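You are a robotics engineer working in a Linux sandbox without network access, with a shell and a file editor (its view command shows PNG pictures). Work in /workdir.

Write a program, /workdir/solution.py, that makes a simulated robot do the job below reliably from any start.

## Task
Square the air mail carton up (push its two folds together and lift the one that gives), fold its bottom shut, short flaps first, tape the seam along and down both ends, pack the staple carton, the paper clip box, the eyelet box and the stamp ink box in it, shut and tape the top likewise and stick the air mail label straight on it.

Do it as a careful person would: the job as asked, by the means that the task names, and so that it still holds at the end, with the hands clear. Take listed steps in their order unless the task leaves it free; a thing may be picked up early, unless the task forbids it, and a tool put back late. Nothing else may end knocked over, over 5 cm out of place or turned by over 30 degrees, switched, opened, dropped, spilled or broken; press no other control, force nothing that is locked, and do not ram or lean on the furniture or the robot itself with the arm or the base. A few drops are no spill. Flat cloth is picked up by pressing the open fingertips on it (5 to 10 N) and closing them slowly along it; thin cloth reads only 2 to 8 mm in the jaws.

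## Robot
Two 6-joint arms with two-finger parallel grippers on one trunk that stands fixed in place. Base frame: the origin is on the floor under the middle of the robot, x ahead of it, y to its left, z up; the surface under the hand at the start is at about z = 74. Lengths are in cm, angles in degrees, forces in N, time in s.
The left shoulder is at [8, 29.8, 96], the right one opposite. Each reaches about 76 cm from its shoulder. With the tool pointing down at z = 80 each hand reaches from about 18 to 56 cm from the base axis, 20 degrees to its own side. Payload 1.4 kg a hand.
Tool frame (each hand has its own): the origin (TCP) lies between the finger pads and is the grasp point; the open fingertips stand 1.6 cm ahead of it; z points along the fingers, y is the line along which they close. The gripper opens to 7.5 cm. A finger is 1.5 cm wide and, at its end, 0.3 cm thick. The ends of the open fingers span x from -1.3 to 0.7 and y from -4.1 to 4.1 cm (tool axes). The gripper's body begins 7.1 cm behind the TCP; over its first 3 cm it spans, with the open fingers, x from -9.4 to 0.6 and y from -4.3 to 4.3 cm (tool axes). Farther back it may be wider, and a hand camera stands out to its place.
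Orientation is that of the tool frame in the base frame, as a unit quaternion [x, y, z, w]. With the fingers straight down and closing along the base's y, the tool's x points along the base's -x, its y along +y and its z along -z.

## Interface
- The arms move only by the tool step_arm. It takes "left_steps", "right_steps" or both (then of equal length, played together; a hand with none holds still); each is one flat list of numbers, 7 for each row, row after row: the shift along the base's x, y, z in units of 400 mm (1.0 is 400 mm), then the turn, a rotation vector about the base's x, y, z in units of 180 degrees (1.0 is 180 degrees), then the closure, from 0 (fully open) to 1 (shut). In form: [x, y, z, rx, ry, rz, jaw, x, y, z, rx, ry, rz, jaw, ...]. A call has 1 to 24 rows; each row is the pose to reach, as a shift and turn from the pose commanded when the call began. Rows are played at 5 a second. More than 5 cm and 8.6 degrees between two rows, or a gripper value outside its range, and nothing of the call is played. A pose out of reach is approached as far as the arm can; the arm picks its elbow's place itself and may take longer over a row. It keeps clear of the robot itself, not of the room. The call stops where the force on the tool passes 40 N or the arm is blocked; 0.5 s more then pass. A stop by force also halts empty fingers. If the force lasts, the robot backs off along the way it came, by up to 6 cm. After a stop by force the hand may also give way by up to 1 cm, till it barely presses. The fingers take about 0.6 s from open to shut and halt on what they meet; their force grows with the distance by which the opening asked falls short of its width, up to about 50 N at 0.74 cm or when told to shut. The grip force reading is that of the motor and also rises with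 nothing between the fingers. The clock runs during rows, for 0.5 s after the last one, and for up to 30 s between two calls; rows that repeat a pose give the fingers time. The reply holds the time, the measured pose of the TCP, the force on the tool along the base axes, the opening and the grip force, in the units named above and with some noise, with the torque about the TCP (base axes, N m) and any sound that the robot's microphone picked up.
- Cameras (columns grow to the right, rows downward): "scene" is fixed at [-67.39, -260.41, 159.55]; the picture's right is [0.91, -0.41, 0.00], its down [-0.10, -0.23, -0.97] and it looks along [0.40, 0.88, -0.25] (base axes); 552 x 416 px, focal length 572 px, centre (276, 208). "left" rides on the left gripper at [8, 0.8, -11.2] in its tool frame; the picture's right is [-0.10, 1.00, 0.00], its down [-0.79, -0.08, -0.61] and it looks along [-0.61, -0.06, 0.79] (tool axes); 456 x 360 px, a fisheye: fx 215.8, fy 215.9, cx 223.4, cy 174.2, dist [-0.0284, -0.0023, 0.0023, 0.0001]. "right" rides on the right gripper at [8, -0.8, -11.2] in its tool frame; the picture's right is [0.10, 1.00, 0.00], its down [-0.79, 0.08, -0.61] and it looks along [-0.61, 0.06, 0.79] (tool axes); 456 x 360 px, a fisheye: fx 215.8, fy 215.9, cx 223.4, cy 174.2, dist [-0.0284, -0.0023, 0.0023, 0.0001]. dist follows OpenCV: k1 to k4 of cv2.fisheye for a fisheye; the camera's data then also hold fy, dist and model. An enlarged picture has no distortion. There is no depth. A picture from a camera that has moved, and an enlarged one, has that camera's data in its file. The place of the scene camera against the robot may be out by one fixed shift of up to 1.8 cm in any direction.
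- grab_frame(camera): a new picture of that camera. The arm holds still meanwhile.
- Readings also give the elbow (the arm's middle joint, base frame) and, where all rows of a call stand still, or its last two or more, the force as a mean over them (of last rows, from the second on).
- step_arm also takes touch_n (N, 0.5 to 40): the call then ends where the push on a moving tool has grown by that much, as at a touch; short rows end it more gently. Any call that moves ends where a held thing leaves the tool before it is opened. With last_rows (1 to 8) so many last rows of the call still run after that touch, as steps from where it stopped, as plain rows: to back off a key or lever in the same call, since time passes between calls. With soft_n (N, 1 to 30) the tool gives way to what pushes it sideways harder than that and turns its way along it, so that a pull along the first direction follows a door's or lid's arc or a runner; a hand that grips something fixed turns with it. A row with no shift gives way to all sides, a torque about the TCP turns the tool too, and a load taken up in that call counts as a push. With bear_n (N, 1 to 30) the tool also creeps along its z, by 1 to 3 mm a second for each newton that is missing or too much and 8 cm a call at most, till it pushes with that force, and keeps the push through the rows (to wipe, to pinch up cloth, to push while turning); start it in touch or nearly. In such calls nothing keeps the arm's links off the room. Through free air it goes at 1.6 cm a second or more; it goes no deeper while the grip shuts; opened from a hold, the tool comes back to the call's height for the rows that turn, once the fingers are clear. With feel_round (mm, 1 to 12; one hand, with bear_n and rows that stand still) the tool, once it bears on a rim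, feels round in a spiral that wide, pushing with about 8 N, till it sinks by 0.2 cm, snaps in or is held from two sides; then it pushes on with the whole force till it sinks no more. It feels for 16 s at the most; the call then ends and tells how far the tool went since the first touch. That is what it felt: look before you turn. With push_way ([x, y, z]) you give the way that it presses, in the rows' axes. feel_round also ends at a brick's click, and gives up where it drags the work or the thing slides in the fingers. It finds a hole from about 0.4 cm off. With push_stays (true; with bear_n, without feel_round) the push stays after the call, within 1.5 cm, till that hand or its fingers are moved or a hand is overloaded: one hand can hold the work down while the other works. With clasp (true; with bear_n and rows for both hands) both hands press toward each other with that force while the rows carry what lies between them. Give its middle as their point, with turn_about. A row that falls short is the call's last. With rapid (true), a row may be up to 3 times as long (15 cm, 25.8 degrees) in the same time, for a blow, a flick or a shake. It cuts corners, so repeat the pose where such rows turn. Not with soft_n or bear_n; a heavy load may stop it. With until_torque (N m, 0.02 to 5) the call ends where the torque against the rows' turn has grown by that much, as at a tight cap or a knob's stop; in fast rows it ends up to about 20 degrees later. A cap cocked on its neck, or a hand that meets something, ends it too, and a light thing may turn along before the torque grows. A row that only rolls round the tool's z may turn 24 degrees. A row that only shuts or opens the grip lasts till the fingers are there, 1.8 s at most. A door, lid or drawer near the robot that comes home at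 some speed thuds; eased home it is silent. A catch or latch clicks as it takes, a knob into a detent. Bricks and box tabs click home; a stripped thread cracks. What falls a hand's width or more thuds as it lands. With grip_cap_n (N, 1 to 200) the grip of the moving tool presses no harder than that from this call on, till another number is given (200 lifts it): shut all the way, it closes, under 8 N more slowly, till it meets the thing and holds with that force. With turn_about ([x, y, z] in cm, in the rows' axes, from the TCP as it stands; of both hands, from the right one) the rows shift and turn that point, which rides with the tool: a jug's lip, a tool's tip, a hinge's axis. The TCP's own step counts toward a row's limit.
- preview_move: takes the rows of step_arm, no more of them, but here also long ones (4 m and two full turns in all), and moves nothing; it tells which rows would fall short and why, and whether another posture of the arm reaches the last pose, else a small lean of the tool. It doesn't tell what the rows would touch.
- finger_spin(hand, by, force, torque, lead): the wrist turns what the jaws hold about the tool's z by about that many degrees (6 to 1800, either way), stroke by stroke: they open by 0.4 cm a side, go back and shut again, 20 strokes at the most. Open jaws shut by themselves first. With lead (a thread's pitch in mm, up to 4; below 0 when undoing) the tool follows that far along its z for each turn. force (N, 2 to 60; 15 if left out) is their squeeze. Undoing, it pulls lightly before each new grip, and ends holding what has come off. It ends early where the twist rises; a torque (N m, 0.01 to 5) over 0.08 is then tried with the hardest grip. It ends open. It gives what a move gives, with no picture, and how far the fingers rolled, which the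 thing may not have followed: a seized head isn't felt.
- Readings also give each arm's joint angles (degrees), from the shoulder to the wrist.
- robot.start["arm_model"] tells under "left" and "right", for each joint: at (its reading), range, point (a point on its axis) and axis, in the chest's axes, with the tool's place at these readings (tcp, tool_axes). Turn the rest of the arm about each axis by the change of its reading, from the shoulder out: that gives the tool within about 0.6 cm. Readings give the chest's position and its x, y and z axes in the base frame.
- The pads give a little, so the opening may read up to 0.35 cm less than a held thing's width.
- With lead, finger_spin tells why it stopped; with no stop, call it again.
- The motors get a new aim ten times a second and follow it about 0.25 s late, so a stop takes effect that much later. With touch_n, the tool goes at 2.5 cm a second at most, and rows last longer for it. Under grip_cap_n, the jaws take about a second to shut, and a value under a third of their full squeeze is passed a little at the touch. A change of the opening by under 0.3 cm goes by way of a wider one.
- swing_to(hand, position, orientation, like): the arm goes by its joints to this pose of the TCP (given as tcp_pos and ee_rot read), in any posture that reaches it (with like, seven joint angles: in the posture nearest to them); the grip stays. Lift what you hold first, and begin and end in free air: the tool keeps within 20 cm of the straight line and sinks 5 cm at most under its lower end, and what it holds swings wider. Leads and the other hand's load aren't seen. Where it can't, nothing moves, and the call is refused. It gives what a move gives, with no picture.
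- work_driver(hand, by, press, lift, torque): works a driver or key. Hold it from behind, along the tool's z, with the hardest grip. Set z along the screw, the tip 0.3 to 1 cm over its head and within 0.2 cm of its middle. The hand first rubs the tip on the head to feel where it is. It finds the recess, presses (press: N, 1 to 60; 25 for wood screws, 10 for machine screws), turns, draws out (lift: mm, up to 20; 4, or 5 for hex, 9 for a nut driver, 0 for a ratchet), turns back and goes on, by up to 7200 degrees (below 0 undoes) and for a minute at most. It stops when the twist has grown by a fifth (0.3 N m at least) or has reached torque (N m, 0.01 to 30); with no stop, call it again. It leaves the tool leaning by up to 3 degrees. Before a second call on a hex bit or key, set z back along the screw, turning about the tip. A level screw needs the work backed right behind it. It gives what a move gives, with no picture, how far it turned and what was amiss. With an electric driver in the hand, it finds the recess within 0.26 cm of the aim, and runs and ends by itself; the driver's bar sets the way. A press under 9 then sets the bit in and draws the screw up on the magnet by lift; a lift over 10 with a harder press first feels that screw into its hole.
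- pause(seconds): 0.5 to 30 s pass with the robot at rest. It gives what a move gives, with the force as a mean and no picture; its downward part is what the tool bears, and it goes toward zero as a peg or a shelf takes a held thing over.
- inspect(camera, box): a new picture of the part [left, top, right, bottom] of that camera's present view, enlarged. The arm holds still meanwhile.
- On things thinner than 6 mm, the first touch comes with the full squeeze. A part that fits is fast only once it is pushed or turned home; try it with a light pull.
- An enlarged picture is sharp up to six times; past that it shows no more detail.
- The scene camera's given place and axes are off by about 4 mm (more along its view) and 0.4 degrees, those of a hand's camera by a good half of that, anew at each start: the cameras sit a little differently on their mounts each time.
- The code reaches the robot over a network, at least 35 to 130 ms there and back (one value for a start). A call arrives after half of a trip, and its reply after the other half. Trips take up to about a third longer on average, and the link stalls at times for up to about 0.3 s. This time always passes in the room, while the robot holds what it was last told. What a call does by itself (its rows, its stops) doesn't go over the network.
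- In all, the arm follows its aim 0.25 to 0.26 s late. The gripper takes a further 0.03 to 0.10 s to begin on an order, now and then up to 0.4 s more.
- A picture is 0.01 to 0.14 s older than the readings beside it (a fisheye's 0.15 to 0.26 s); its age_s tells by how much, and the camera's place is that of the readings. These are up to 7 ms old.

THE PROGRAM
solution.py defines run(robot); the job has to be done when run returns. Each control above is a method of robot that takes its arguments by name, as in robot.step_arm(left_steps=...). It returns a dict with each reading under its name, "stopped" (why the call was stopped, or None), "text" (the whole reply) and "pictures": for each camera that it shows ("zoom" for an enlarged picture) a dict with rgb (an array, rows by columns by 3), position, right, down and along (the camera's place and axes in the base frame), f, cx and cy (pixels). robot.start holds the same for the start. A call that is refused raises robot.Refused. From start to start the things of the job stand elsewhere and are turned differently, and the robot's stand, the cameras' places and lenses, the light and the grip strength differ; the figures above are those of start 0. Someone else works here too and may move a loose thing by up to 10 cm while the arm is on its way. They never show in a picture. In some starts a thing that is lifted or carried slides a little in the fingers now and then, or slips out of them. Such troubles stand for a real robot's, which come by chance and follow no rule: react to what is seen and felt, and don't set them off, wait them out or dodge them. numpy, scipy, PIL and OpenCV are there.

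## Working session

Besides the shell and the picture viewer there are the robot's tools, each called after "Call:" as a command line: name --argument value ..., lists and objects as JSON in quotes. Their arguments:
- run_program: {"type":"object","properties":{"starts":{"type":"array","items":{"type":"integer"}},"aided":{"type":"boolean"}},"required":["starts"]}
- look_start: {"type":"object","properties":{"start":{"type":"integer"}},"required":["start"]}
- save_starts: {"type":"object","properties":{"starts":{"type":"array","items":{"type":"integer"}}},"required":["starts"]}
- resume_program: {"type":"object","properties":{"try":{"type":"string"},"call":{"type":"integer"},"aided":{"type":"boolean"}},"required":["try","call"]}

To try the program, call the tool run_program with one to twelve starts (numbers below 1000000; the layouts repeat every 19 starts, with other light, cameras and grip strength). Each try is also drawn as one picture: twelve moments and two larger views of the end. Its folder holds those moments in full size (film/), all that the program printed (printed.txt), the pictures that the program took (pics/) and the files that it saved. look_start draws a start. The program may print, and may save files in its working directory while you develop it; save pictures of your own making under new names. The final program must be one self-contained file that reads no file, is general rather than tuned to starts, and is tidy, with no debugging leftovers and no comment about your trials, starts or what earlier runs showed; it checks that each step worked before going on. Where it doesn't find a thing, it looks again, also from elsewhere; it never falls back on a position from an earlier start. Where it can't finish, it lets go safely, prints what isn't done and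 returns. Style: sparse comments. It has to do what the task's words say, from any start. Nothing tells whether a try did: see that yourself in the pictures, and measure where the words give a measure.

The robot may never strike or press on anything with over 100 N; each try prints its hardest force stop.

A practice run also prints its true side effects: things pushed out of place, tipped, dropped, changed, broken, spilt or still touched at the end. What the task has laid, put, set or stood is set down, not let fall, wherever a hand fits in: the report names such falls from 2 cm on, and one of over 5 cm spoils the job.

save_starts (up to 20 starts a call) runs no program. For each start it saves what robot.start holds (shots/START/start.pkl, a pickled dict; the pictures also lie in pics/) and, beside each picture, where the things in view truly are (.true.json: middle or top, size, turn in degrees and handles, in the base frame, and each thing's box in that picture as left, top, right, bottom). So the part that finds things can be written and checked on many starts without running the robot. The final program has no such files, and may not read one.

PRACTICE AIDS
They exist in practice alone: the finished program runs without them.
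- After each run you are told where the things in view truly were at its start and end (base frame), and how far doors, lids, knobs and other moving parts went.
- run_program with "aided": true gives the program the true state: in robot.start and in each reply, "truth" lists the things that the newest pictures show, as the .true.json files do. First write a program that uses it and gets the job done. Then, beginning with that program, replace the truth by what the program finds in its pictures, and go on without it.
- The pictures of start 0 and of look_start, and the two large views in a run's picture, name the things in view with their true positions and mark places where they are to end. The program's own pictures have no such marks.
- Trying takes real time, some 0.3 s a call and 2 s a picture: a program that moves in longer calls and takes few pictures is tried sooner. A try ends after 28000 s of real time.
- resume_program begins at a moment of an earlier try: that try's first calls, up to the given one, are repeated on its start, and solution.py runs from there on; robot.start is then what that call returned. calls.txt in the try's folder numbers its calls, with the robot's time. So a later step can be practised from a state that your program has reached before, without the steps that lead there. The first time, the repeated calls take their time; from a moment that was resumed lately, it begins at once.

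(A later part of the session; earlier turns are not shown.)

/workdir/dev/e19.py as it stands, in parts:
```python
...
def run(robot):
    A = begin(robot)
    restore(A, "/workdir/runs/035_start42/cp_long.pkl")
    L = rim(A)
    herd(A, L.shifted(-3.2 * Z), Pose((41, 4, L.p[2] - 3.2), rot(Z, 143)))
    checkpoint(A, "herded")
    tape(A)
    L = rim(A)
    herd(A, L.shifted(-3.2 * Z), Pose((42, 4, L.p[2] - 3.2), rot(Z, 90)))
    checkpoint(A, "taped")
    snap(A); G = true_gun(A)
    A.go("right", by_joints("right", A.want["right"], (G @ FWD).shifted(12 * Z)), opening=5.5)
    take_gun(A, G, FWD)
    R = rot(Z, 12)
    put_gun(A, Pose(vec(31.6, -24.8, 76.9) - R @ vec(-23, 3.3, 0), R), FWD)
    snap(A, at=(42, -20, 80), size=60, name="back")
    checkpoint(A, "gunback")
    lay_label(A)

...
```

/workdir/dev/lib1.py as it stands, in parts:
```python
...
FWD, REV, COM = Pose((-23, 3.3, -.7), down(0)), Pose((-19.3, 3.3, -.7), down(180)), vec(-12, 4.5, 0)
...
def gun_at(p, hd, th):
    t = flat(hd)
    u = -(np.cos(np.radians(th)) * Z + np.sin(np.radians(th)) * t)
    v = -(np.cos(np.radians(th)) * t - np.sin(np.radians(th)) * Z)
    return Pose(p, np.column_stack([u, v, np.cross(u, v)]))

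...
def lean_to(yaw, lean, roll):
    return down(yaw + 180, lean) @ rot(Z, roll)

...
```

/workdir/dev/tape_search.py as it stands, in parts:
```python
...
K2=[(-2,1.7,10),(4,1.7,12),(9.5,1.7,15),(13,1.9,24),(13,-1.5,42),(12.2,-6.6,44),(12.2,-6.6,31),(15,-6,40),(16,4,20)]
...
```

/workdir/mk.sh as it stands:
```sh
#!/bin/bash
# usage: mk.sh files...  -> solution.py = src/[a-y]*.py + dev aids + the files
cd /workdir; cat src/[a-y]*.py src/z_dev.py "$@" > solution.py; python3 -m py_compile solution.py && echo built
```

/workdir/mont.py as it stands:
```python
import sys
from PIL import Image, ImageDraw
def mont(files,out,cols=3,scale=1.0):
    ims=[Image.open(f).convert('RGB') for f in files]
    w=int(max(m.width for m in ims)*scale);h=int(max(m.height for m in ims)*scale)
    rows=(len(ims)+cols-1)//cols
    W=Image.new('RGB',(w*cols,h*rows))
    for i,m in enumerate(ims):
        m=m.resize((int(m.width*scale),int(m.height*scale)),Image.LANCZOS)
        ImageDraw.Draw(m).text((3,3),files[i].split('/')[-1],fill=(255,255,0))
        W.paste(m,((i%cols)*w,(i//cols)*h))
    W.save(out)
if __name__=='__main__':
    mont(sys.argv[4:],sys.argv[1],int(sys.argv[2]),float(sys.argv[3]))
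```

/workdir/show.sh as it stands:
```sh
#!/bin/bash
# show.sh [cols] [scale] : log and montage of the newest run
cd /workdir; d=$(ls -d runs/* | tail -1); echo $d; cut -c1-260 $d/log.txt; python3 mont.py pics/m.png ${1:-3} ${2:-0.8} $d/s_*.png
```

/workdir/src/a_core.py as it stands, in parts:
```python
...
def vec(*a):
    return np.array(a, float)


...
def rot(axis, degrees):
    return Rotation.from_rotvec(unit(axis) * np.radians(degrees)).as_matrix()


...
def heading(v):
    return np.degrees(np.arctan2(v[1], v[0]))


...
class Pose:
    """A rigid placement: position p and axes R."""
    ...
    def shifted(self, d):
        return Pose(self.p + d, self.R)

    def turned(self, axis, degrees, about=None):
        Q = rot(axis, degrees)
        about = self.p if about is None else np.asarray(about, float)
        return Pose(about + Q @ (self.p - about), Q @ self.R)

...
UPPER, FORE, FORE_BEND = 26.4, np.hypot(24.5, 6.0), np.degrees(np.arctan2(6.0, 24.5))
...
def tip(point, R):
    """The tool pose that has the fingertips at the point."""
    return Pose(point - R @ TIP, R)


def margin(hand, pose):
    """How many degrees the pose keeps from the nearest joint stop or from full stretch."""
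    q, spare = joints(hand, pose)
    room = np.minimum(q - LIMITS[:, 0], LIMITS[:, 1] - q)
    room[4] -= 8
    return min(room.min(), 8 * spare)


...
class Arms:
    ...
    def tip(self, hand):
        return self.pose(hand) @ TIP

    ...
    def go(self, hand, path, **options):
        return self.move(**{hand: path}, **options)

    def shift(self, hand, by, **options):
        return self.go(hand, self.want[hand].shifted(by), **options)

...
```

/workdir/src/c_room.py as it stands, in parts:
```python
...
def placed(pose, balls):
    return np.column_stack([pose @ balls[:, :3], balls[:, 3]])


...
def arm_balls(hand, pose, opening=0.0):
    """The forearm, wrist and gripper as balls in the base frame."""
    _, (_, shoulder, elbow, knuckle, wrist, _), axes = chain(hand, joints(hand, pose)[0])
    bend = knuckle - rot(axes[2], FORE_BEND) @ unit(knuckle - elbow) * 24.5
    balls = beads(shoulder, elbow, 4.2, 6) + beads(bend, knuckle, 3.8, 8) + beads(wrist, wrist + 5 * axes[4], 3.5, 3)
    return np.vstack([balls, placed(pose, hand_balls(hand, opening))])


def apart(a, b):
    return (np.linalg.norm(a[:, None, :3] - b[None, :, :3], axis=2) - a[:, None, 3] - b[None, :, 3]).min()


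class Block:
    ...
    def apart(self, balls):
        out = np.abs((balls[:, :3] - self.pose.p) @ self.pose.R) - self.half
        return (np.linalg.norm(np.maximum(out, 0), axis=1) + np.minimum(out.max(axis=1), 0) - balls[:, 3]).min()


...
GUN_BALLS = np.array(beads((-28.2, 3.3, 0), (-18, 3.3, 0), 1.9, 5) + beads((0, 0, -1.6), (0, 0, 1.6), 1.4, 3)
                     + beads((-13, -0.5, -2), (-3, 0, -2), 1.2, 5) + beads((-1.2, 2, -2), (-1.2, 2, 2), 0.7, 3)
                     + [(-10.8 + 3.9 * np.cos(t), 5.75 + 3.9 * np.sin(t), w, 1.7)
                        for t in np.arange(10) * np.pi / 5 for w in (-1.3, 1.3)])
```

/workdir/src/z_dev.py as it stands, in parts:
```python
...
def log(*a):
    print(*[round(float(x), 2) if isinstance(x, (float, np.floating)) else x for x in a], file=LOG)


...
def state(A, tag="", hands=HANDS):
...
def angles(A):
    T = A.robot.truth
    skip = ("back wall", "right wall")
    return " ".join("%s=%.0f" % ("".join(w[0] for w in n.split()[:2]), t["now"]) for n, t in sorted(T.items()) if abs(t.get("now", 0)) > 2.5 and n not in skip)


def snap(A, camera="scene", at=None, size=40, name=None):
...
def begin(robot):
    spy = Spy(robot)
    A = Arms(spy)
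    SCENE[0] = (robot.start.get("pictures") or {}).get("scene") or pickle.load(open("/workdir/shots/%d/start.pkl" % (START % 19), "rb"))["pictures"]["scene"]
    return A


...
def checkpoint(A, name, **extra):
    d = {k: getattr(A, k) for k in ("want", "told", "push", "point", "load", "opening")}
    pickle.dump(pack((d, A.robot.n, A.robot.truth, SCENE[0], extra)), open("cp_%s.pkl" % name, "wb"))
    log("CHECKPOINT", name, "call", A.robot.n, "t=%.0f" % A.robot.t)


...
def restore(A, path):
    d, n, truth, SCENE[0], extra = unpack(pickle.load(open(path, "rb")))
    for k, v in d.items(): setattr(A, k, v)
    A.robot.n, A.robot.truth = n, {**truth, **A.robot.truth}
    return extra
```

```bash
cd /workdir && ./show.sh 4 0.75 | sed 's/bb=90 //; s/fb=90 //; s/lb=90 //; s/rb=90 //'
```

```text
runs/039_start42
[[30, 48], [39, 53], [42, 60], [39, 68], [33, 63], [31, 57], [33, 45]]
[267] herd | l (42.6 13.3 80.9) e(-0.0 0.0 -0.1) F(2 3 -1) w7.4 | r (38.5 -7.5 81.1) e(-0.1 1.0 -0.0) F(-2 -4 1) w0.0  bt=52 ft=53 lt=90 lw=87 rt=91
[268] herded | l (32.3 10.9 81.6) e(0.8 -0.3 0.6) F(-1 3 1) w7.4 | r (49.6 -3.0 80.8) e(-0.3 -0.3 -0.3) F(-0 -4 0) w0.0  bt=52 ft=53 lt=90 lw=87 rt=91
[42.38  4.5  79.24] 132.59 goal [41.    4.   81.13] 143.0
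CHECKPOINT herded call 270 t=552
[273] touch | l (37.2 9.6 86.8) e(-0.7 0.3 -0.1) F(2 -1 8) w7.4  bt=74 ft=69 lt=90 lw=87 rt=91
[274] half | l (37.0 9.8 85.6) e(-1.0 0.5 -0.3) r(1 3 0) F(-0 -2 10) w5.0  bt=90 ft=89 lt=90 lw=87 rt=91
[275] shut | l (36.9 9.6 85.5) e(-1.1 0.3 0.4) r(1 3 0) F(-3 2 19) w3.2  bt=90 ft=90 lt=90 lw=87 rt=91
[279] gripped | r (33.6 -43.6 74.5) e(0.1 0.4 -0.1) F(-0 -0 2) w2.2  bt=90 ft=90 lt=90 lw=87 rt=91
[280] gripped | r (33.6 -43.6 74.5) e(0.1 0.4 -0.1) F(-0 -0 3) w2.2  bt=90 ft=90 lt=90 lw=87 rt=91
L [42.25  4.56 84.34] 132.6
[49, 31, 45, 45, 27]
[284] over | l (36.9 9.6 85.5) e(-1.1 0.3 0.4) r(1 3 0) F(-3 1 18) w3.2 | r (54.8 -5.9 108.0) e(-0.4 0.2 -1.1) F(-0 -0 -4) w2.2  bt=90 ft=90 lt=90 lw=87 rt=91
gun off [-0.57  0.35 -0.26] [ 1.6   1.98 -2.3 ]
   [287 step_arm] heard: rip
[287] wall | l (36.9 9.6 85.5) e(-1.1 0.3 0.4) r(1 3 0) F(-3 3 20) w3.2 | r (54.0 -4.3 99.5) e(-0.3 0.7 -0.7) F(6 -5 -4) w2.2  bt=90 ft=90 lt=90 lw=87 rt=91
   [289 step_arm] heard: rip
[289] above | l (36.9 9.6 85.5) e(-1.1 0.3 0.4) r(1 3 0) F(-4 1 18) w3.2 | r (51.3 -1.3 107.6) e(0.0 0.4 -0.3) F(3 1 -4) w2.2  bt=90 ft=90 lt=90 lw=87 rt=91
   [290 step_arm] heard: rip, rip, rip
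[290] top | l (36.9 9.6 85.5) e(-1.1 0.3 0.4) r(1 3 0) F(-4 2 17) w3.2 | r (45.3 5.2 105.7) e(0.3 0.1 -0.4) F(2 1 2) w2.2  bt=90 ft=90 lt=90 lw=87 rt=91
[292] off | l (37.5 9.3 89.5) e(-0.4 0.1 -0.6) F(0 0 -1) w3.2 | r (45.3 5.2 105.7) e(0.3 0.1 -0.4) F(1 1 2) w2.2  bt=90 ft=90 lt=90 lw=87 rt=91
[294] pinned | l (42.7 13.2 84.4) e(0.4 0.4 -0.5) F(2 1 9) w0.0 | r (45.3 5.2 105.7) e(0.2 0.1 -0.4) F(0 -0 1) w2.2  bt=90 ft=90 lt=90 lw=87 rt=91
   [295 step_arm] heard: rip, rip, rip
[295] end | l (42.7 13.2 84.4) e(0.3 0.4 -0.5) F(2 -0 8) w0.0 | r (36.1 14.7 105.6) e(0.0 -0.2 -0.4) F(-0 -2 1) w2.2  bt=90 ft=90 lt=90 lw=87 rt=91
   [297 step_arm] right hand out of reach, approached as far as the arm can: row 20 (row 20: the arm would meet the other arm; short by 1.1 cm and 2.0 degrees)
   [297 step_arm] the left forearm leant on something, up to 18 N
```

View /workdir/pics/m.png

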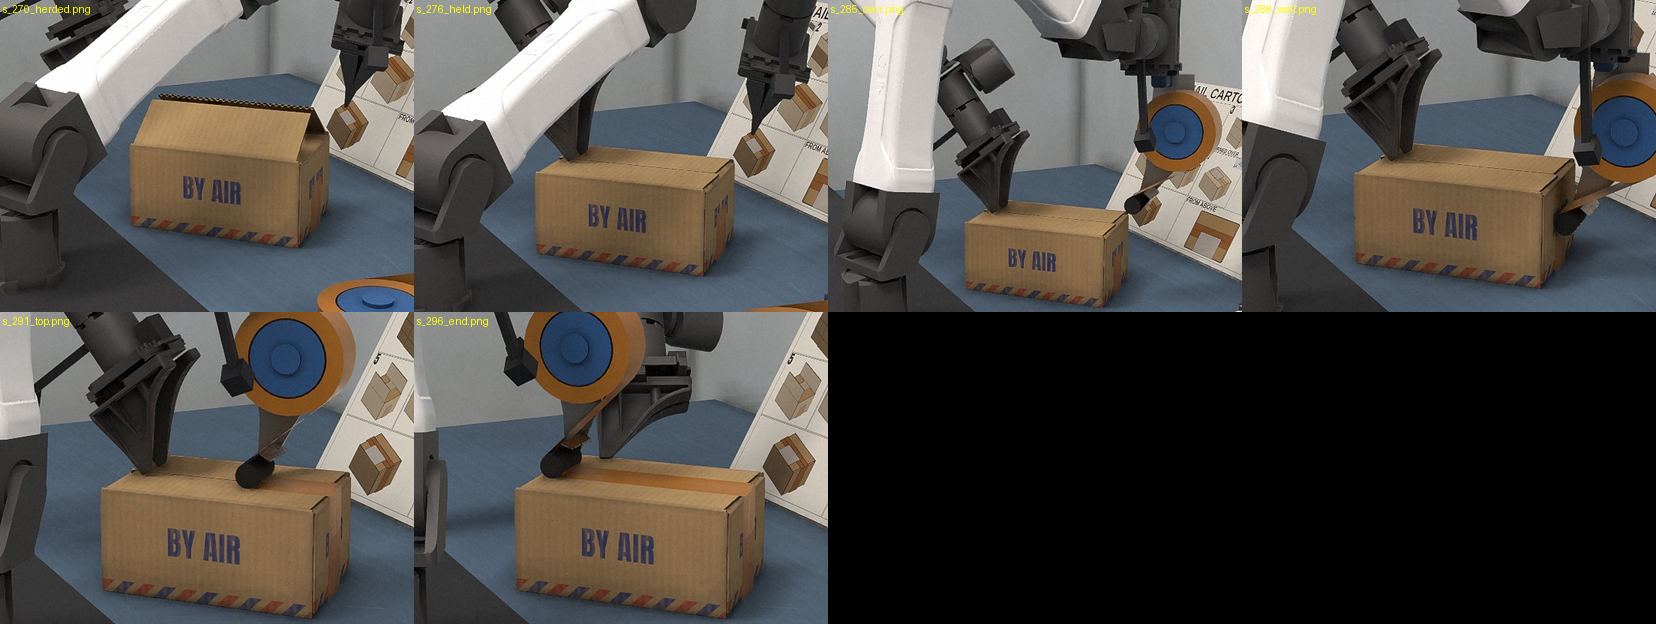

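```bash
cd /workdir && python3 - <<'E'
s=open('dev/e19.py').read()
s=s.replace("Pose((41, 4, L.p[2] - 3.2), rot(Z, 143)))","Pose((41, 3, L.p[2] - 3.2), rot(Z, 146)), 8)").replace("rot(Z, 90)))\n    checkpoint(A, \"taped\")","rot(Z, 85)), 8)\n    checkpoint(A, \"taped\")")
open('dev/e19.py','w').write(s)
s=open('src/z_dev.py').read()
s=s.replace('''for n, t in sorted(T.items()) if abs(t.get("now", 0)) > 2.5 and n not in skip)''','''for n, t in sorted(T.items()) if abs(t.get("now", 0)) > 2.5 and abs(t.get("now", 0) - 90) > 1.5 and n not in skip)''')
open('src/z_dev.py','w').write(s)
E
./mk.sh dev/lib1.py dev/lib2.py dev/e19.py
```

```text
built
```

Call:
resume_program --try "035_start42" --call 264 --aided true

```text
start 42: the program ran to its end; ended at 695 s after 78 calls; force stops 0; side effects: ac label is still touched; picture: runs/040_start42/film.png
truly, at the start (base frame, cm): staple carton middle [28.8, 49.4, 75.5], turned -51.0 degrees; air mail carton inside top [35.5, 17.0, 81.3], turned -90.0 degrees; paper clip box middle [38.0, 52.9, 75.2], turned 113.0 degrees; eyelet box middle [51.8, 34.5, 75.4], turned 41.0 degrees; stamp ink box middle [52.1, 46.6, 75.7], turned -137.0 degrees; air mail label middle [53.5, -35.0, 81.5], turned -90.0 degrees; air mail carton back bottom flap middle [31.4, 3.0, 75.1], turned to 0.0 degrees (shut 90.0, open 0.0); air mail carton right bottom flap middle [31.8, -0.5, 74.4], turned to -0.0 degrees (shut 90.0, open 0.0); air mail carton back wall middle [40.0, 3.0, 75.1], turned to 178.0 degrees (shut 90.0, open 0.0); air mail carton left bottom flap middle [31.8, 20.5, 74.8], turned to 0.0 degrees (shut 90.0, open 0.0); air mail carton right wall middle [40.0, -0.5, 74.4], turned to 2.0 degrees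 (shut 90.0, open 0.0); air mail carton left wall middle [40.0, 20.5, 74.8], turned to 2.0 degrees (shut 90.0, open 0.0); air mail carton front bottom flap middle [31.4, 17.0, 74.2], turned to 0.0 degrees (shut 90.0, open 0.0); air mail carton left top flap middle [48.2, 20.5, 74.8], turned to 0.0 degrees (shut 90.0, open 0.0); air mail carton back top flap middle [48.6, 3.0, 75.1], turned to 0.0 degrees (shut 90.0, open 0.0); blue tape gun middle [39.9, -21.6, 76.9], turned 10.0 degrees
truly, at the end (base frame, cm): air mail carton middle [48.7, 3.7, 79.2], turned -98.0 degrees; air mail label middle [44.6, 2.6, 90.6], turned -13.0 degrees; air mail carton right top flap middle [40.4, -2.6, 83.8], turned to 91.3 degrees (shut 90.0, open 0.0); air mail carton left top flap middle [42.7, 11.5, 83.9], turned to 90.0 degrees (shut 90.0, open 0.0); air mail carton front top flap middle [45.2, 4.3, 84.3], turned to 90.3 degrees (shut 90.0, open 0.0); air mail carton left wall middle [43.1, 15.0, 79.2], turned to 87.3 degrees (shut 90.0, open 0.0); air mail carton back top flap middle [38.0, 4.7, 84.3], turned to 90.1 degrees (shut 90.0, open 0.0); air mail carton right wall middle [40.0, -6.1, 79.2], turned to 87.3 degrees (shut 90.0, open 0.0); air mail carton back wall middle [34.4, 5.2, 79.2], turned to 92.7 degrees (shut 90.0, open 0.0); blue tape gun middle [39.7, -21.4, 76.9], turned 10.0 degrees; leaflet middle [77.9, 12.0, 87.3], turned -90.0 degrees; label feeder middle [55.4, -35.9, 77.7], turned -83.0 degrees
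truly, parts that move: air mail carton back bottom flap turns from 90 (shut) to 0 (open) degrees: 0 at the start, 0 to 90 on the way, 90 at the end; air mail carton right bottom flap turns from 90 (shut) to 0 (open) degrees: -0 at the start, -0 to 89.7 on the way, 89.7 at the end; air mail carton back wall turns from 90 (shut) to 0 (open) degrees: 178 at the start, 92.6 to 178 on the way, 92.7 at the end; air mail carton left bottom flap turns from 90 (shut) to 0 (open) degrees: 0 at the start, 0 to 89.7 on the way, 89.7 at the end; air mail carton right wall turns from 90 (shut) to 0 (open) degrees: 2 at the start, 2 to 87.4 on the way, 87.3 at the end; air mail carton left wall turns from 90 (shut) to 0 (open) degrees: 2 at the start, 2 to 87.4 on the way, 87.3 at the end; air mail carton front bottom flap turns from 90 (shut) to 0 (open) degrees: 0 at the start, 0 to 90 on the way, 90 at the end; air mail carton left top flap turns from 90 (shut) to 0 (open) degrees: 0 at the start, 0 to 90.5 on the way, 90 at the end
```

```bash
cd /workdir && ./show.sh 4 0.75 | awk 'NR<8 || NR>24' | sed 's/lw=87//; s/| l ([^|]*|/|/'
```

```text
runs/040_start42
[[30, 48], [39, 53], [43, 60], [38, 67], [33, 61], [32, 55], [34, 40]]
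[267] herd | r (38.5 -7.3 81.2) e(-0.1 1.2 0.0) F(-3 -8 -0) w0.0  bt=52 ft=53 
[268] herded | r (49.5 -3.8 81.0) e(-0.7 -0.5 -0.1) F(3 -8 2) w0.0  bt=52 ft=53 
[42.18  3.51 79.24] 137.22 goal [41.    3.   81.13] 146.0
CHECKPOINT herded call 270 t=553
[273] touch | l (36.8 8.3 86.8) e(-0.6 0.3 -0.1) F(1 -1 8) w7.4  bt=76 ft=66 
[295] end | r (35.3 13.2 105.7) e(0.1 -0.2 -0.2) F(-0 -2 1) w2.2  
   [297 step_arm] the left upper arm leant on something, up to 12 N
[297] round | r (29.3 19.3 103.4) e(2.8 -2.1 4.1) r(10 1 -10) F(-2 -7 1) w2.3  
   [298 step_arm] the left upper arm leant on something, up to 12 N
   [298 step_arm] heard: snap, rip
[298] down | r (26.9 21.3 94.0) e(0.6 -0.2 -0.1) F(-3 3 -2) w2.2  
CHECKPOINT down call 299 t=614
[300] th39 | r (27.3 20.9 94.4) e(-0.1 0.3 -0.5) r(-3 -2 -1) F(-3 5 -3) w2.2  
[301] th35 | r (28.1 20.4 95.7) e(-0.2 0.7 0.1) r(-2 -3 -1) F(-4 4 -4) w2.2  
[302] th31 | r (28.7 19.7 96.8) e(-0.4 0.8 0.6) r(-1 -3 0) F(-4 5 -2) w2.2  
[303] th31 | r (28.8 19.5 97.2) e(-0.3 0.6 0.1) r(-2 -3 0) F(-4 4 -4) w2.2  
   [304 step_arm] heard: snap
[304] th29 | r (29.6 19.0 98.1) e(-0.1 0.5 -0.0) F(-2 3 -4) w2.2  
   [305 step_arm] the left upper arm leant on something, up to 5 N
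[305] away | r (39.6 9.7 111.1) e(-0.1 0.6 -0.2) F(1 1 -5) w2.2  
[[35, 47], [35, 57], [37, 63], [42, 68], [42, 66], [39, 60], [33, 55]]
[317] herd | r (49.3 -3.6 79.6) e(-1.4 0.3 -1.6) r(-0 4 2) F(6 -5 -0) w0.0  
[318] herded | r (39.2 -5.6 79.7) e(-1.7 1.3 -1.4) r(2 4 5) F(-2 -6 -0) w0.0  
[41.57  4.45 79.22] 82.03 goal [42.    4.   81.13] 85.0
CHECKPOINT taped call 320 t=658
[325] gripped | r (31.5 -46.0 74.3) e(0.3 0.2 -0.3) F(-0 0 1) w2.2  
[326] gripped | r (31.5 -46.0 74.3) e(0.3 0.2 -0.3) F(-0 -0 2) w2.2  
CHECKPOINT gunback call 333 t=678
margins 12.76 5.67 20.64 [ 38.61  33.54 144.32 -67.36 102.41 -94.6 ]
[336] at | r (48.3 -35.9 81.4) e(-0.3 0.6 -0.1) F(-1 -0 2) w3.0  
[337] pinch | r (48.7 -36.0 82.8) e(0.1 0.6 1.2) r(-2 -3 -1) F(-3 1 4) w0.0  
[18, 14, 18, 22]
{'name': 'air mail label', 'centre': [44.6, 2.6, 90.6], 'size': [7.6, 11.4, 0.0], 'yaw': -13.0, 'tilt': 36, 'foot_top_z': [86.9, 94.2]} [44.43  3.99 84.92]
CHECKPOINT hang call 342 t=694
```

View /workdir/pics/m.png

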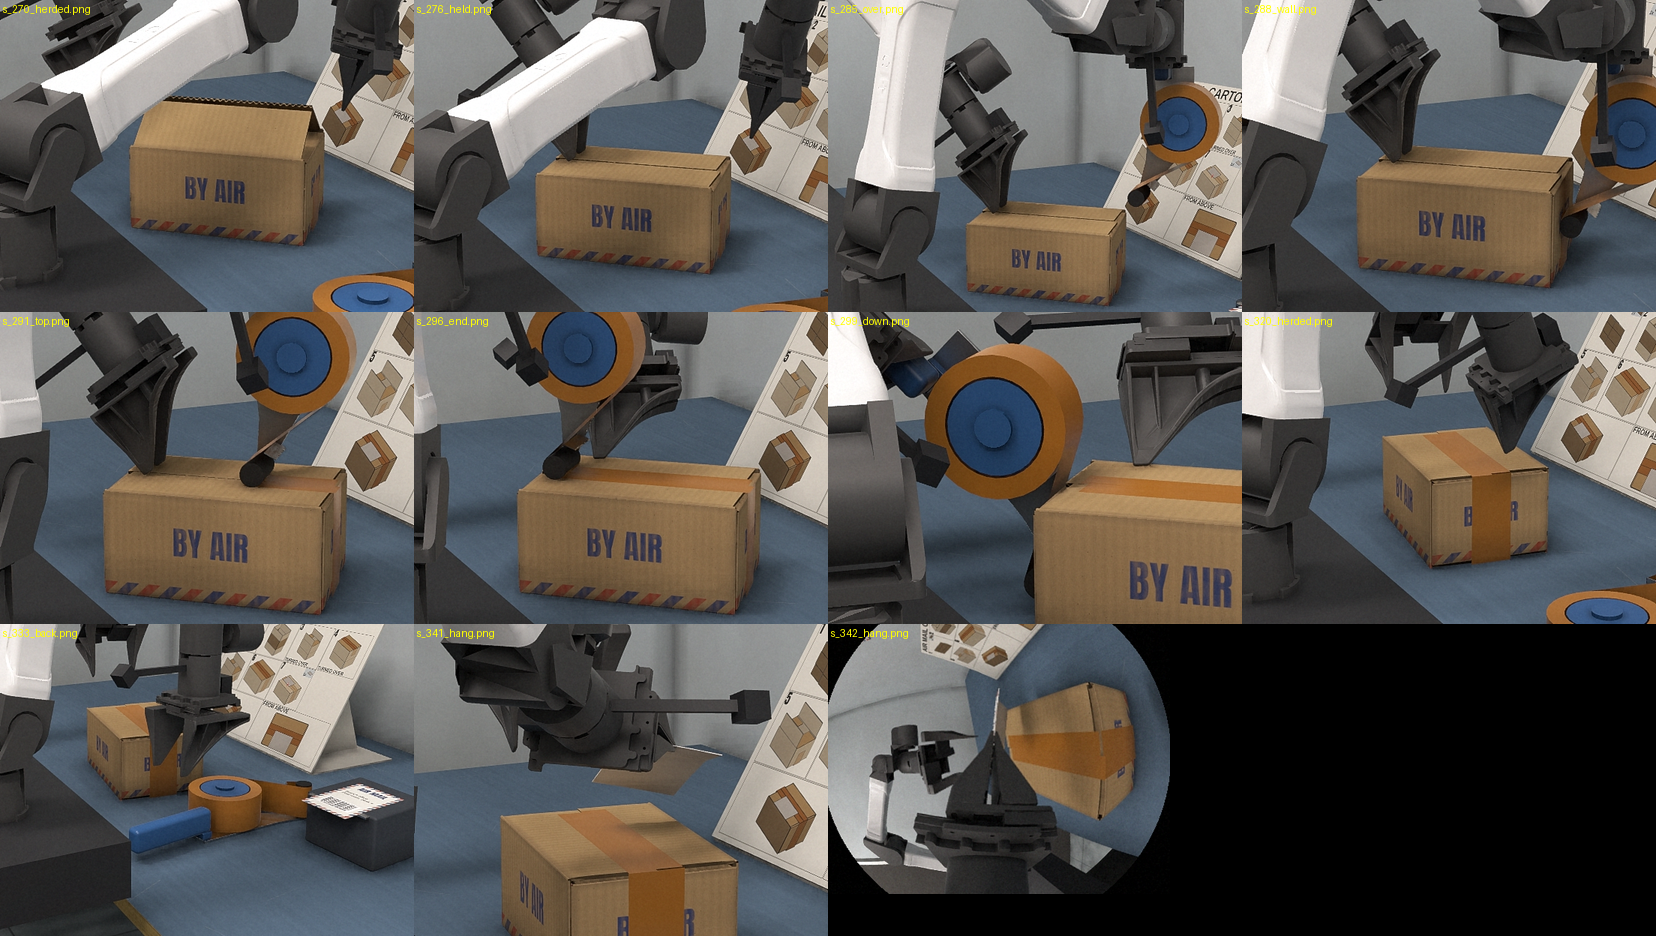

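```bash
cd /workdir
cat > dev/e20.py <<'E'
def lab(A, tag):
    t = A.robot.truth["air mail label"]; log(tag, t["centre"], t["yaw"] + 90, t["tilt"], t["foot_top_z"])

def run(robot):
    A = begin(robot)
    x = restore(A, "/workdir/runs/040_start42/cp_hang.pkl"); G, T = x["G"], x["T"]
    hd = heading(T.R[:, 0]); log(T.p, hd)
    H = (T @ G).turned(Z, 5, T @ (-4.3, 0, 0))
    def at(a): return H.shifted(T.R @ vec(10 - 10 * np.cos(np.radians(a)), 0, 10 * np.sin(np.radians(a))))
    R = lean_to(hd, 35, 0)
    def pad(x, y, z, f=0): return tip(T @ (x, y, z), R), -f * Z
    log(margin("left", pad(4, 0, 0)[0]), margin("left", pad(-5, 0, 0)[0]))
    A.go("left", tip(T @ (12, 0, 9), R), opening=3.5)
    A.go("right", at(55), speed=5, hold=1); snap(A, "left", name="l"); lab(A, "55")
    A.go("right", [at(a) for a in (45, 35, 25)], speed=3, hold=1); snap(A, "left", name="l"); lab(A, "25")
    A.go("right", [at(a) for a in (15, 6)], speed=3, hold=1); snap(A, "left", name="l"); lab(A, "6"); state(A)
    A.go("left", [pad(4.5, 0, 2), pad(4.5, 0, 0), pad(4.5, 0, 0, 6)], speed=5, hold=1)
    A.go("left", [pad(0, 0, 0, 6)], speed=3, hold=1); snap(A, "left", name="l"); lab(A, "pressed"); state(A); snap(A, "right", name="r")
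    checkpoint(A, "pressed", G=G, T=T)
    A.shift("right", .5 * Z, opening=1.4, hold=2); snap(A, "right", name="r"); state(A)
    A.shift("right", -3.5 * T.R[:, 0], speed=2, hold=1); snap(A, "right", name="r"); lab(A, "out"); state(A)
    A.shift("right", -6 * T.R[:, 0] + 4 * Z, speed=8); snap(A, at=T.p, size=30, name="s")
    A.go("left", [pad(-5.2, 0, 0, 6)], speed=3, hold=1)
    A.go("left", [pad(-5.2, 0, 0), pad(-5.2, 0, 2), pad(12, 0, 9)], speed=10); snap(A, at=T.p, size=30, name="s"); snap(A, "left", name="l"); lab(A, "wiped")
    A.go("left", tip(T @ (24, 3, -2), lean_to(hd, 50, 0)), opening=7.5, hold=1); snap(A, "left", name="end")
E
./mk.sh dev/lib1.py dev/lib2.py dev/e20.py
```

```text
built
```

Call:
resume_program --try "040_start42" --call 342 --aided true

```text
start 42: the program ran to its end; ended at 723 s after 23 calls; force stops 0; side effects: none; picture: runs/041_start42/film.png
truly, at the start (base frame, cm): staple carton middle [28.8, 49.4, 75.5], turned -51.0 degrees; air mail carton inside top [35.5, 17.0, 81.3], turned -90.0 degrees; paper clip box middle [38.0, 52.9, 75.2], turned 113.0 degrees; eyelet box middle [51.8, 34.5, 75.4], turned 41.0 degrees; stamp ink box middle [52.1, 46.6, 75.7], turned -137.0 degrees; air mail label middle [53.5, -35.0, 81.5], turned -90.0 degrees; air mail carton back bottom flap middle [31.4, 3.0, 75.1], turned to 0.0 degrees (shut 90.0, open 0.0); air mail carton right bottom flap middle [31.8, -0.5, 74.4], turned to -0.0 degrees (shut 90.0, open 0.0); air mail carton back wall middle [40.0, 3.0, 75.1], turned to 178.0 degrees (shut 90.0, open 0.0); air mail carton left bottom flap middle [31.8, 20.5, 74.8], turned to 0.0 degrees (shut 90.0, open 0.0); air mail carton right wall middle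 [40.0, -0.5, 74.4], turned to 2.0 degrees (shut 90.0, open 0.0); air mail carton left wall middle [40.0, 20.5, 74.8], turned to 2.0 degrees (shut 90.0, open 0.0); air mail carton front bottom flap middle [31.4, 17.0, 74.2], turned to 0.0 degrees (shut 90.0, open 0.0); air mail carton left top flap middle [48.2, 20.5, 74.8], turned to 0.0 degrees (shut 90.0, open 0.0); air mail carton back top flap middle [48.6, 3.0, 75.1], turned to 0.0 degrees (shut 90.0, open 0.0); blue tape gun middle [39.9, -21.6, 76.9], turned 10.0 degrees
truly, at the end (base frame, cm): air mail carton middle [48.4, -0.7, 79.2], turned -102.0 degrees; air mail label middle [44.7, 0.0, 84.5], turned -9.0 degrees; air mail carton right top flap middle [39.7, -6.6, 83.8], turned to 91.3 degrees (shut 90.0, open 0.0); air mail carton right wall middle [39.2, -10.1, 79.2], turned to 87.3 degrees (shut 90.0, open 0.0); air mail carton front top flap middle [44.9, 0.0, 84.3], turned to 90.3 degrees (shut 90.0, open 0.0); air mail carton back top flap middle [37.7, 0.8, 84.3], turned to 90.0 degrees (shut 90.0, open 0.0); blue tape gun middle [39.7, -21.4, 76.9], turned 10.0 degrees; air mail carton back wall middle [34.2, 1.5, 79.2], turned to 92.7 degrees (shut 90.0, open 0.0); air mail carton left top flap middle [42.9, 7.3, 83.9], turned to 89.9 degrees (shut 90.0, open 0.0); air mail carton left wall middle [43.4, 10.8, 79.2], turned to 87.3 degrees (shut 90.0, open 0.0); label feeder middle [55.4, -35.9, 77.7], turned -83.0 degrees; leaflet middle [77.9, 12.0, 87.3], turned -90.0 degrees
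truly, parts that move: air mail carton back bottom flap turns from 90 (shut) to 0 (open) degrees: 0 at the start, 0 to 0 on the way, 0 at the end; air mail carton right bottom flap turns from 90 (shut) to 0 (open) degrees: -0 at the start, -0 to -0 on the way, -0 at the end; air mail carton back wall turns from 90 (shut) to 0 (open) degrees: 178 at the start, 92.6 to 178 on the way, 92.7 at the end; air mail carton left bottom flap turns from 90 (shut) to 0 (open) degrees: 0 at the start, 0 to 89.7 on the way, 89.7 at the end; air mail carton right wall turns from 90 (shut) to 0 (open) degrees: 2 at the start, 2 to 87.4 on the way, 87.3 at the end; air mail carton left wall turns from 90 (shut) to 0 (open) degrees: 2 at the start, 2 to 87.4 on the way, 87.3 at the end; air mail carton front bottom flap turns from 90 (shut) to 0 (open) degrees: 0 at the start, 0 to 0 on the way, 0 at the end; air mail carton left top flap turns from 90 (shut) to 0 (open) degrees: 0 at the start, 0 to 90.5 on the way, 89.9 at the end
```

```bash
cd /workdir && ./show.sh 4 0.85 | sed 's/lw=87//'
```

```text
runs/041_start42
[44.43  3.99 84.92] 81.83
38.16 42.66
55 [44.9, 6.9, 88.7] 82.0 36 [85.1, 92.4]
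25 [44.7, 4.9, 86.8] 83.0 22 [84.5, 89.1]
6 [45.0, 4.5, 85.5] 84.0 11 [84.5, 86.6]
[349]  | l (46.0 16.1 94.3) e(-0.2 0.2 0.4) F(-3 1 -1) w3.5 | r (43.6 0.7 86.5) e(-0.0 0.8 0.5) F(-0 1 1) w0.0  
pressed [45.1, 4.4, 85.5] 84.0 10 [84.5, 86.6]
[352]  | l (44.4 6.5 85.4) e(-0.0 2.4 0.5) r(5 1 3) F(-0 4 9) w3.5 | r (43.7 0.6 86.5) e(0.0 0.8 0.5) F(-0 0 1) w0.0  
CHECKPOINT pressed call 353 t=709
[355]  | l (44.4 6.4 85.3) e(-0.0 2.3 0.4) r(5 1 2) F(-1 4 8) w3.5 | r (43.7 0.6 86.4) e(-0.0 0.7 -0.1) F(1 1 -1) w1.4  
out [45.0, 4.2, 84.6] 84.0 0 [84.5, 84.7]
[357]  | l (44.4 6.4 85.3) e(-0.0 2.3 0.4) r(5 0 2) F(-1 5 8) w3.5 | r (43.1 -2.6 86.4) e(-0.1 1.0 -0.1) F(0 1 -1) w1.4  
wiped [44.7, 0.0, 84.5] 81.0 0 [84.5, 84.6]
```

View /workdir/pics/m.png

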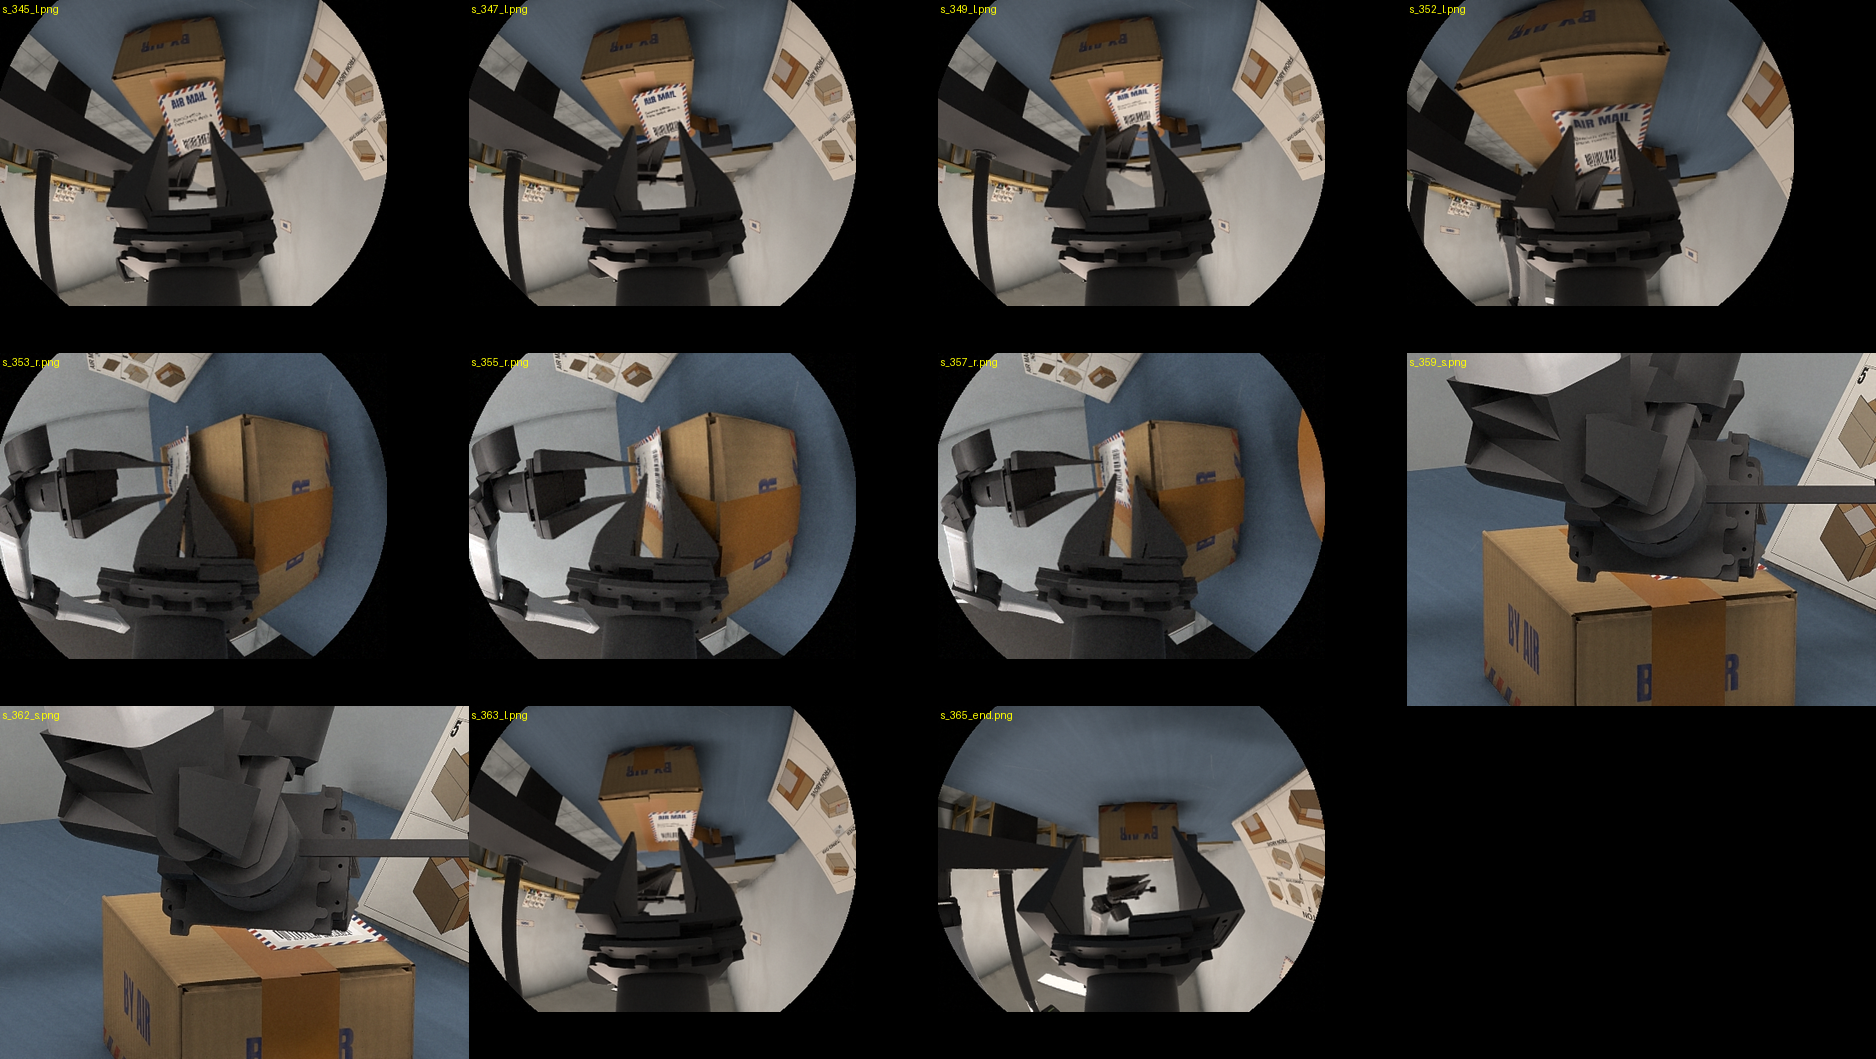

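```bash
cd /workdir
cat > /tmp/t.py <<'E'
exec(open('/workdir/dev/tape_search.py').read().split("if __name__")[0])
import itertools
K2[5]=(12.2,-6.2,44);K2[6]=(12.2,-6.2,33)
pins=list(itertools.product((0,4,7),(-75,-60,-45,-30),(35,45,55,65),(-90,-45,0,45,90)))
for cy,hds in((2,(142,154)),(-1,(138,150)),(-4,(134,146)),(2,(146,158)),(-1,(142,154))):
    res={}; ms=[]
    for z,cx,hd in itertools.product((84.4,91.2),(37,45),hds):
        L=Pose((cx,cy,z),rot(Z,hd)); RB=[];mm=[]
        for a,bb,th in K2:
            G=gun_at(L@(a,0,bb),hd,th); RB.append(np.vstack([arm_balls('right',G@REV,2.2),placed(G,GUN_BALLS)])[6:]); mm.append(margin('right',G@REV))
        RB=np.vstack(RB); ms.append(round(min(mm)))
        for pin in pins:
            old=res.get(pin,(99,99))
            if old[0]<-1: continue
            P=tip(L@(pin[0],-5.6,.6),lean_to(hd+pin[1],pin[2],pin[3])); m=margin('left',P)
            if m<15: res[pin]=(-9,m); continue
            B=arm_balls('left',P,0); c=apart(B[np.linalg.norm(B[:,:3]-P.p,axis=1)>3],RB)
            res[pin]=(min(old[0],c),min(old[1],m))
    print(cy,hds,ms,[(p,round(float(v[0]),1),round(v[1])) for p,v in sorted(res.items(),key=lambda o:-min(o[1][0],o[1][1]/6))[:4]])
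E
time python3 /tmp/t.py
```

```text
2 (142, 154) [16, 8, 17, 10, 32, 29, 33, 29] [((7, -45, 55, -45), 3.2, 28), ((4, -30, 65, -45), 3.1, 19), ((7, -45, 45, -45), 3.0, 37), ((7, -45, 65, -45), 3.3, 18)]
-1 (138, 150) [15, 7, 16, 9, 31, 27, 32, 29] [((7, -45, 55, -45), 3.9, 28), ((7, -45, 45, -45), 3.2, 38), ((4, -30, 65, -45), 3.2, 24), ((0, -30, 65, -45), 3.2, 31)]
-4 (134, 146) [14, 6, 15, 8, 31, 25, 32, 29] [((7, -45, 55, -45), 3.9, 28), ((7, -30, 65, -45), 3.3, 23), ((0, -30, 65, -45), 3.3, 31), ((7, -45, 45, -45), 3.2, 38)]
2 (146, 158) [13, 6, 15, 7, 31, 26, 31, 29] [((4, -45, 55, -45), 4.2, 31), ((7, -45, 55, -45), 3.9, 26), ((7, -60, 55, -90), 3.8, 25), ((7, -60, 55, -45), 3.7, 25)]
-1 (142, 154) [12, 5, 14, 6, 30, 24, 31, 27] [((4, -45, 55, -45), 4.2, 30), ((7, -45, 55, -45), 3.9, 30), ((7, -60, 55, -45), 3.8, 25), ((7, -60, 55, -90), 3.7, 25)]
real	0m11.857s
user	0m9.877s
sys	0m2.090s
```

```bash
cd /workdir
python3 mont.py pics/m.png 4 1.0 shots/{2,5,9,13}/pics/000_left.png shots/{2,5,9,13}/pics/000_right.png shots/{6,7,16,17}/pics/000_left.png; cat shots/2/pics/000_left.json; python3 - <<'E'
import pickle
st=pickle.load(open('/workdir/shots/2/start.pkl','rb'))
print({k:v for k,v in st['pictures']['left'].items() if k!='rgb'})
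print(st['arm_model'])
E
```

```text
{"position": [13.72, 51.29, 111.96], "right": [0.0959, 0.9954, 0.0049], "down": [0.7834, -0.0785, 0.6165], "along": [0.6141, -0.0552, -0.7873], "f": 215.8, "cx": 223.4, "cy": 174.2, "fy": 215.9, "dist": [-0.0284, -0.0023, 0.0023, 0.0001], "model": "fisheye", "age_s": 0.199}{'position': array([ 13.72,  51.29, 111.96]), 'right': array([0.0959, 0.9954, 0.0049]), 'down': array([ 0.7834, -0.0785,  0.6165]), 'along': array([ 0.6141, -0.0552, -0.7873]), 'f': 215.8, 'cx': 223.4, 'cy': 174.2, 'fy': 215.9, 'dist': array([-0.0284, -0.0023,  0.0023,  0.0001]), 'model': 'fisheye', 'age_s': 0.199}
{'left': {'at': [-45.64, 3.24, 0.0, 94.51, 81.87, 89.91, -45.46], 'range': [[-148.0, 173.0], [-88.0, 118.0], [0.0, 0.0], [2.0, 175.0], [-88.0, 88.0], [2.0, 178.0], [-118.0, 118.0]], 'point': [[6.0, 30.0, -4.09], [7.4, 31.43, 0.0], [7.4, 31.43, 0.0], [8.44, 32.5, 26.36], [25.98, 50.43, 29.0], [28.78, 53.29, 21.62], [26.04, 50.48, 18.07]], 'axis': [[0.0, 0.0, -1.0], [-0.7149, 0.6992, 0.0], [0.0, 0.0, 0.0], [-0.7149, 0.6992, 0.0], [-0.7149, 0.6992, 0.0], [0.6992, 0.7149, 0.0066], [-0.0057, -0.0036, 1.0]], 'slides': [False, False, False, False, False, False, False], 'tcp': [21.71, 50.51, 4.94], 'tool_axes': [[-1.0, -0.003, -0.0057], [-0.003, 1.0, 0.0036], [0.0057, 0.0036, -1.0]]}, 'right': {'at': [44.76, 18.05, 0.0, 88.98, 72.48, 89.57, 44.47], 'range': [[-148.0, 173.0], [-88.0, 118.0], [0.0, 0.0], [2.0, 175.0], [-88.0, 88.0], [2.0, 178.0], [-118.0, 118.0]], 'point': [[6.0, -30.0, -4.09], [7.42, -28.59, 0.0], [7.42, -28.59, 0.0], [13.23, -22.83, 25.1], [31.11, -5.1, 23.66], [33.96, -2.28, 16.3], [31.16, -5.02, 12.74]], 'axis': [[0.0, 0.0, 1.0], [-0.7041, 0.7101, 0.0], [0.0, 0.0, 0.0], [-0.7041, 0.7101, 0.0], [-0.7041, 0.7101, 0.0], [-0.7101, -0.7041, -0.0087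], [0.0009, 0.0114, -0.9999]], 'slides': [False, False, False, False, False, False, False], 'tcp': [26.77, -4.89, -0.37], 'tool_axes': [[-1.0, -0.005, -0.001], [-0.005, 0.9999, 0.0114], [0.0009, 0.0114, -0.9999]]}}
```

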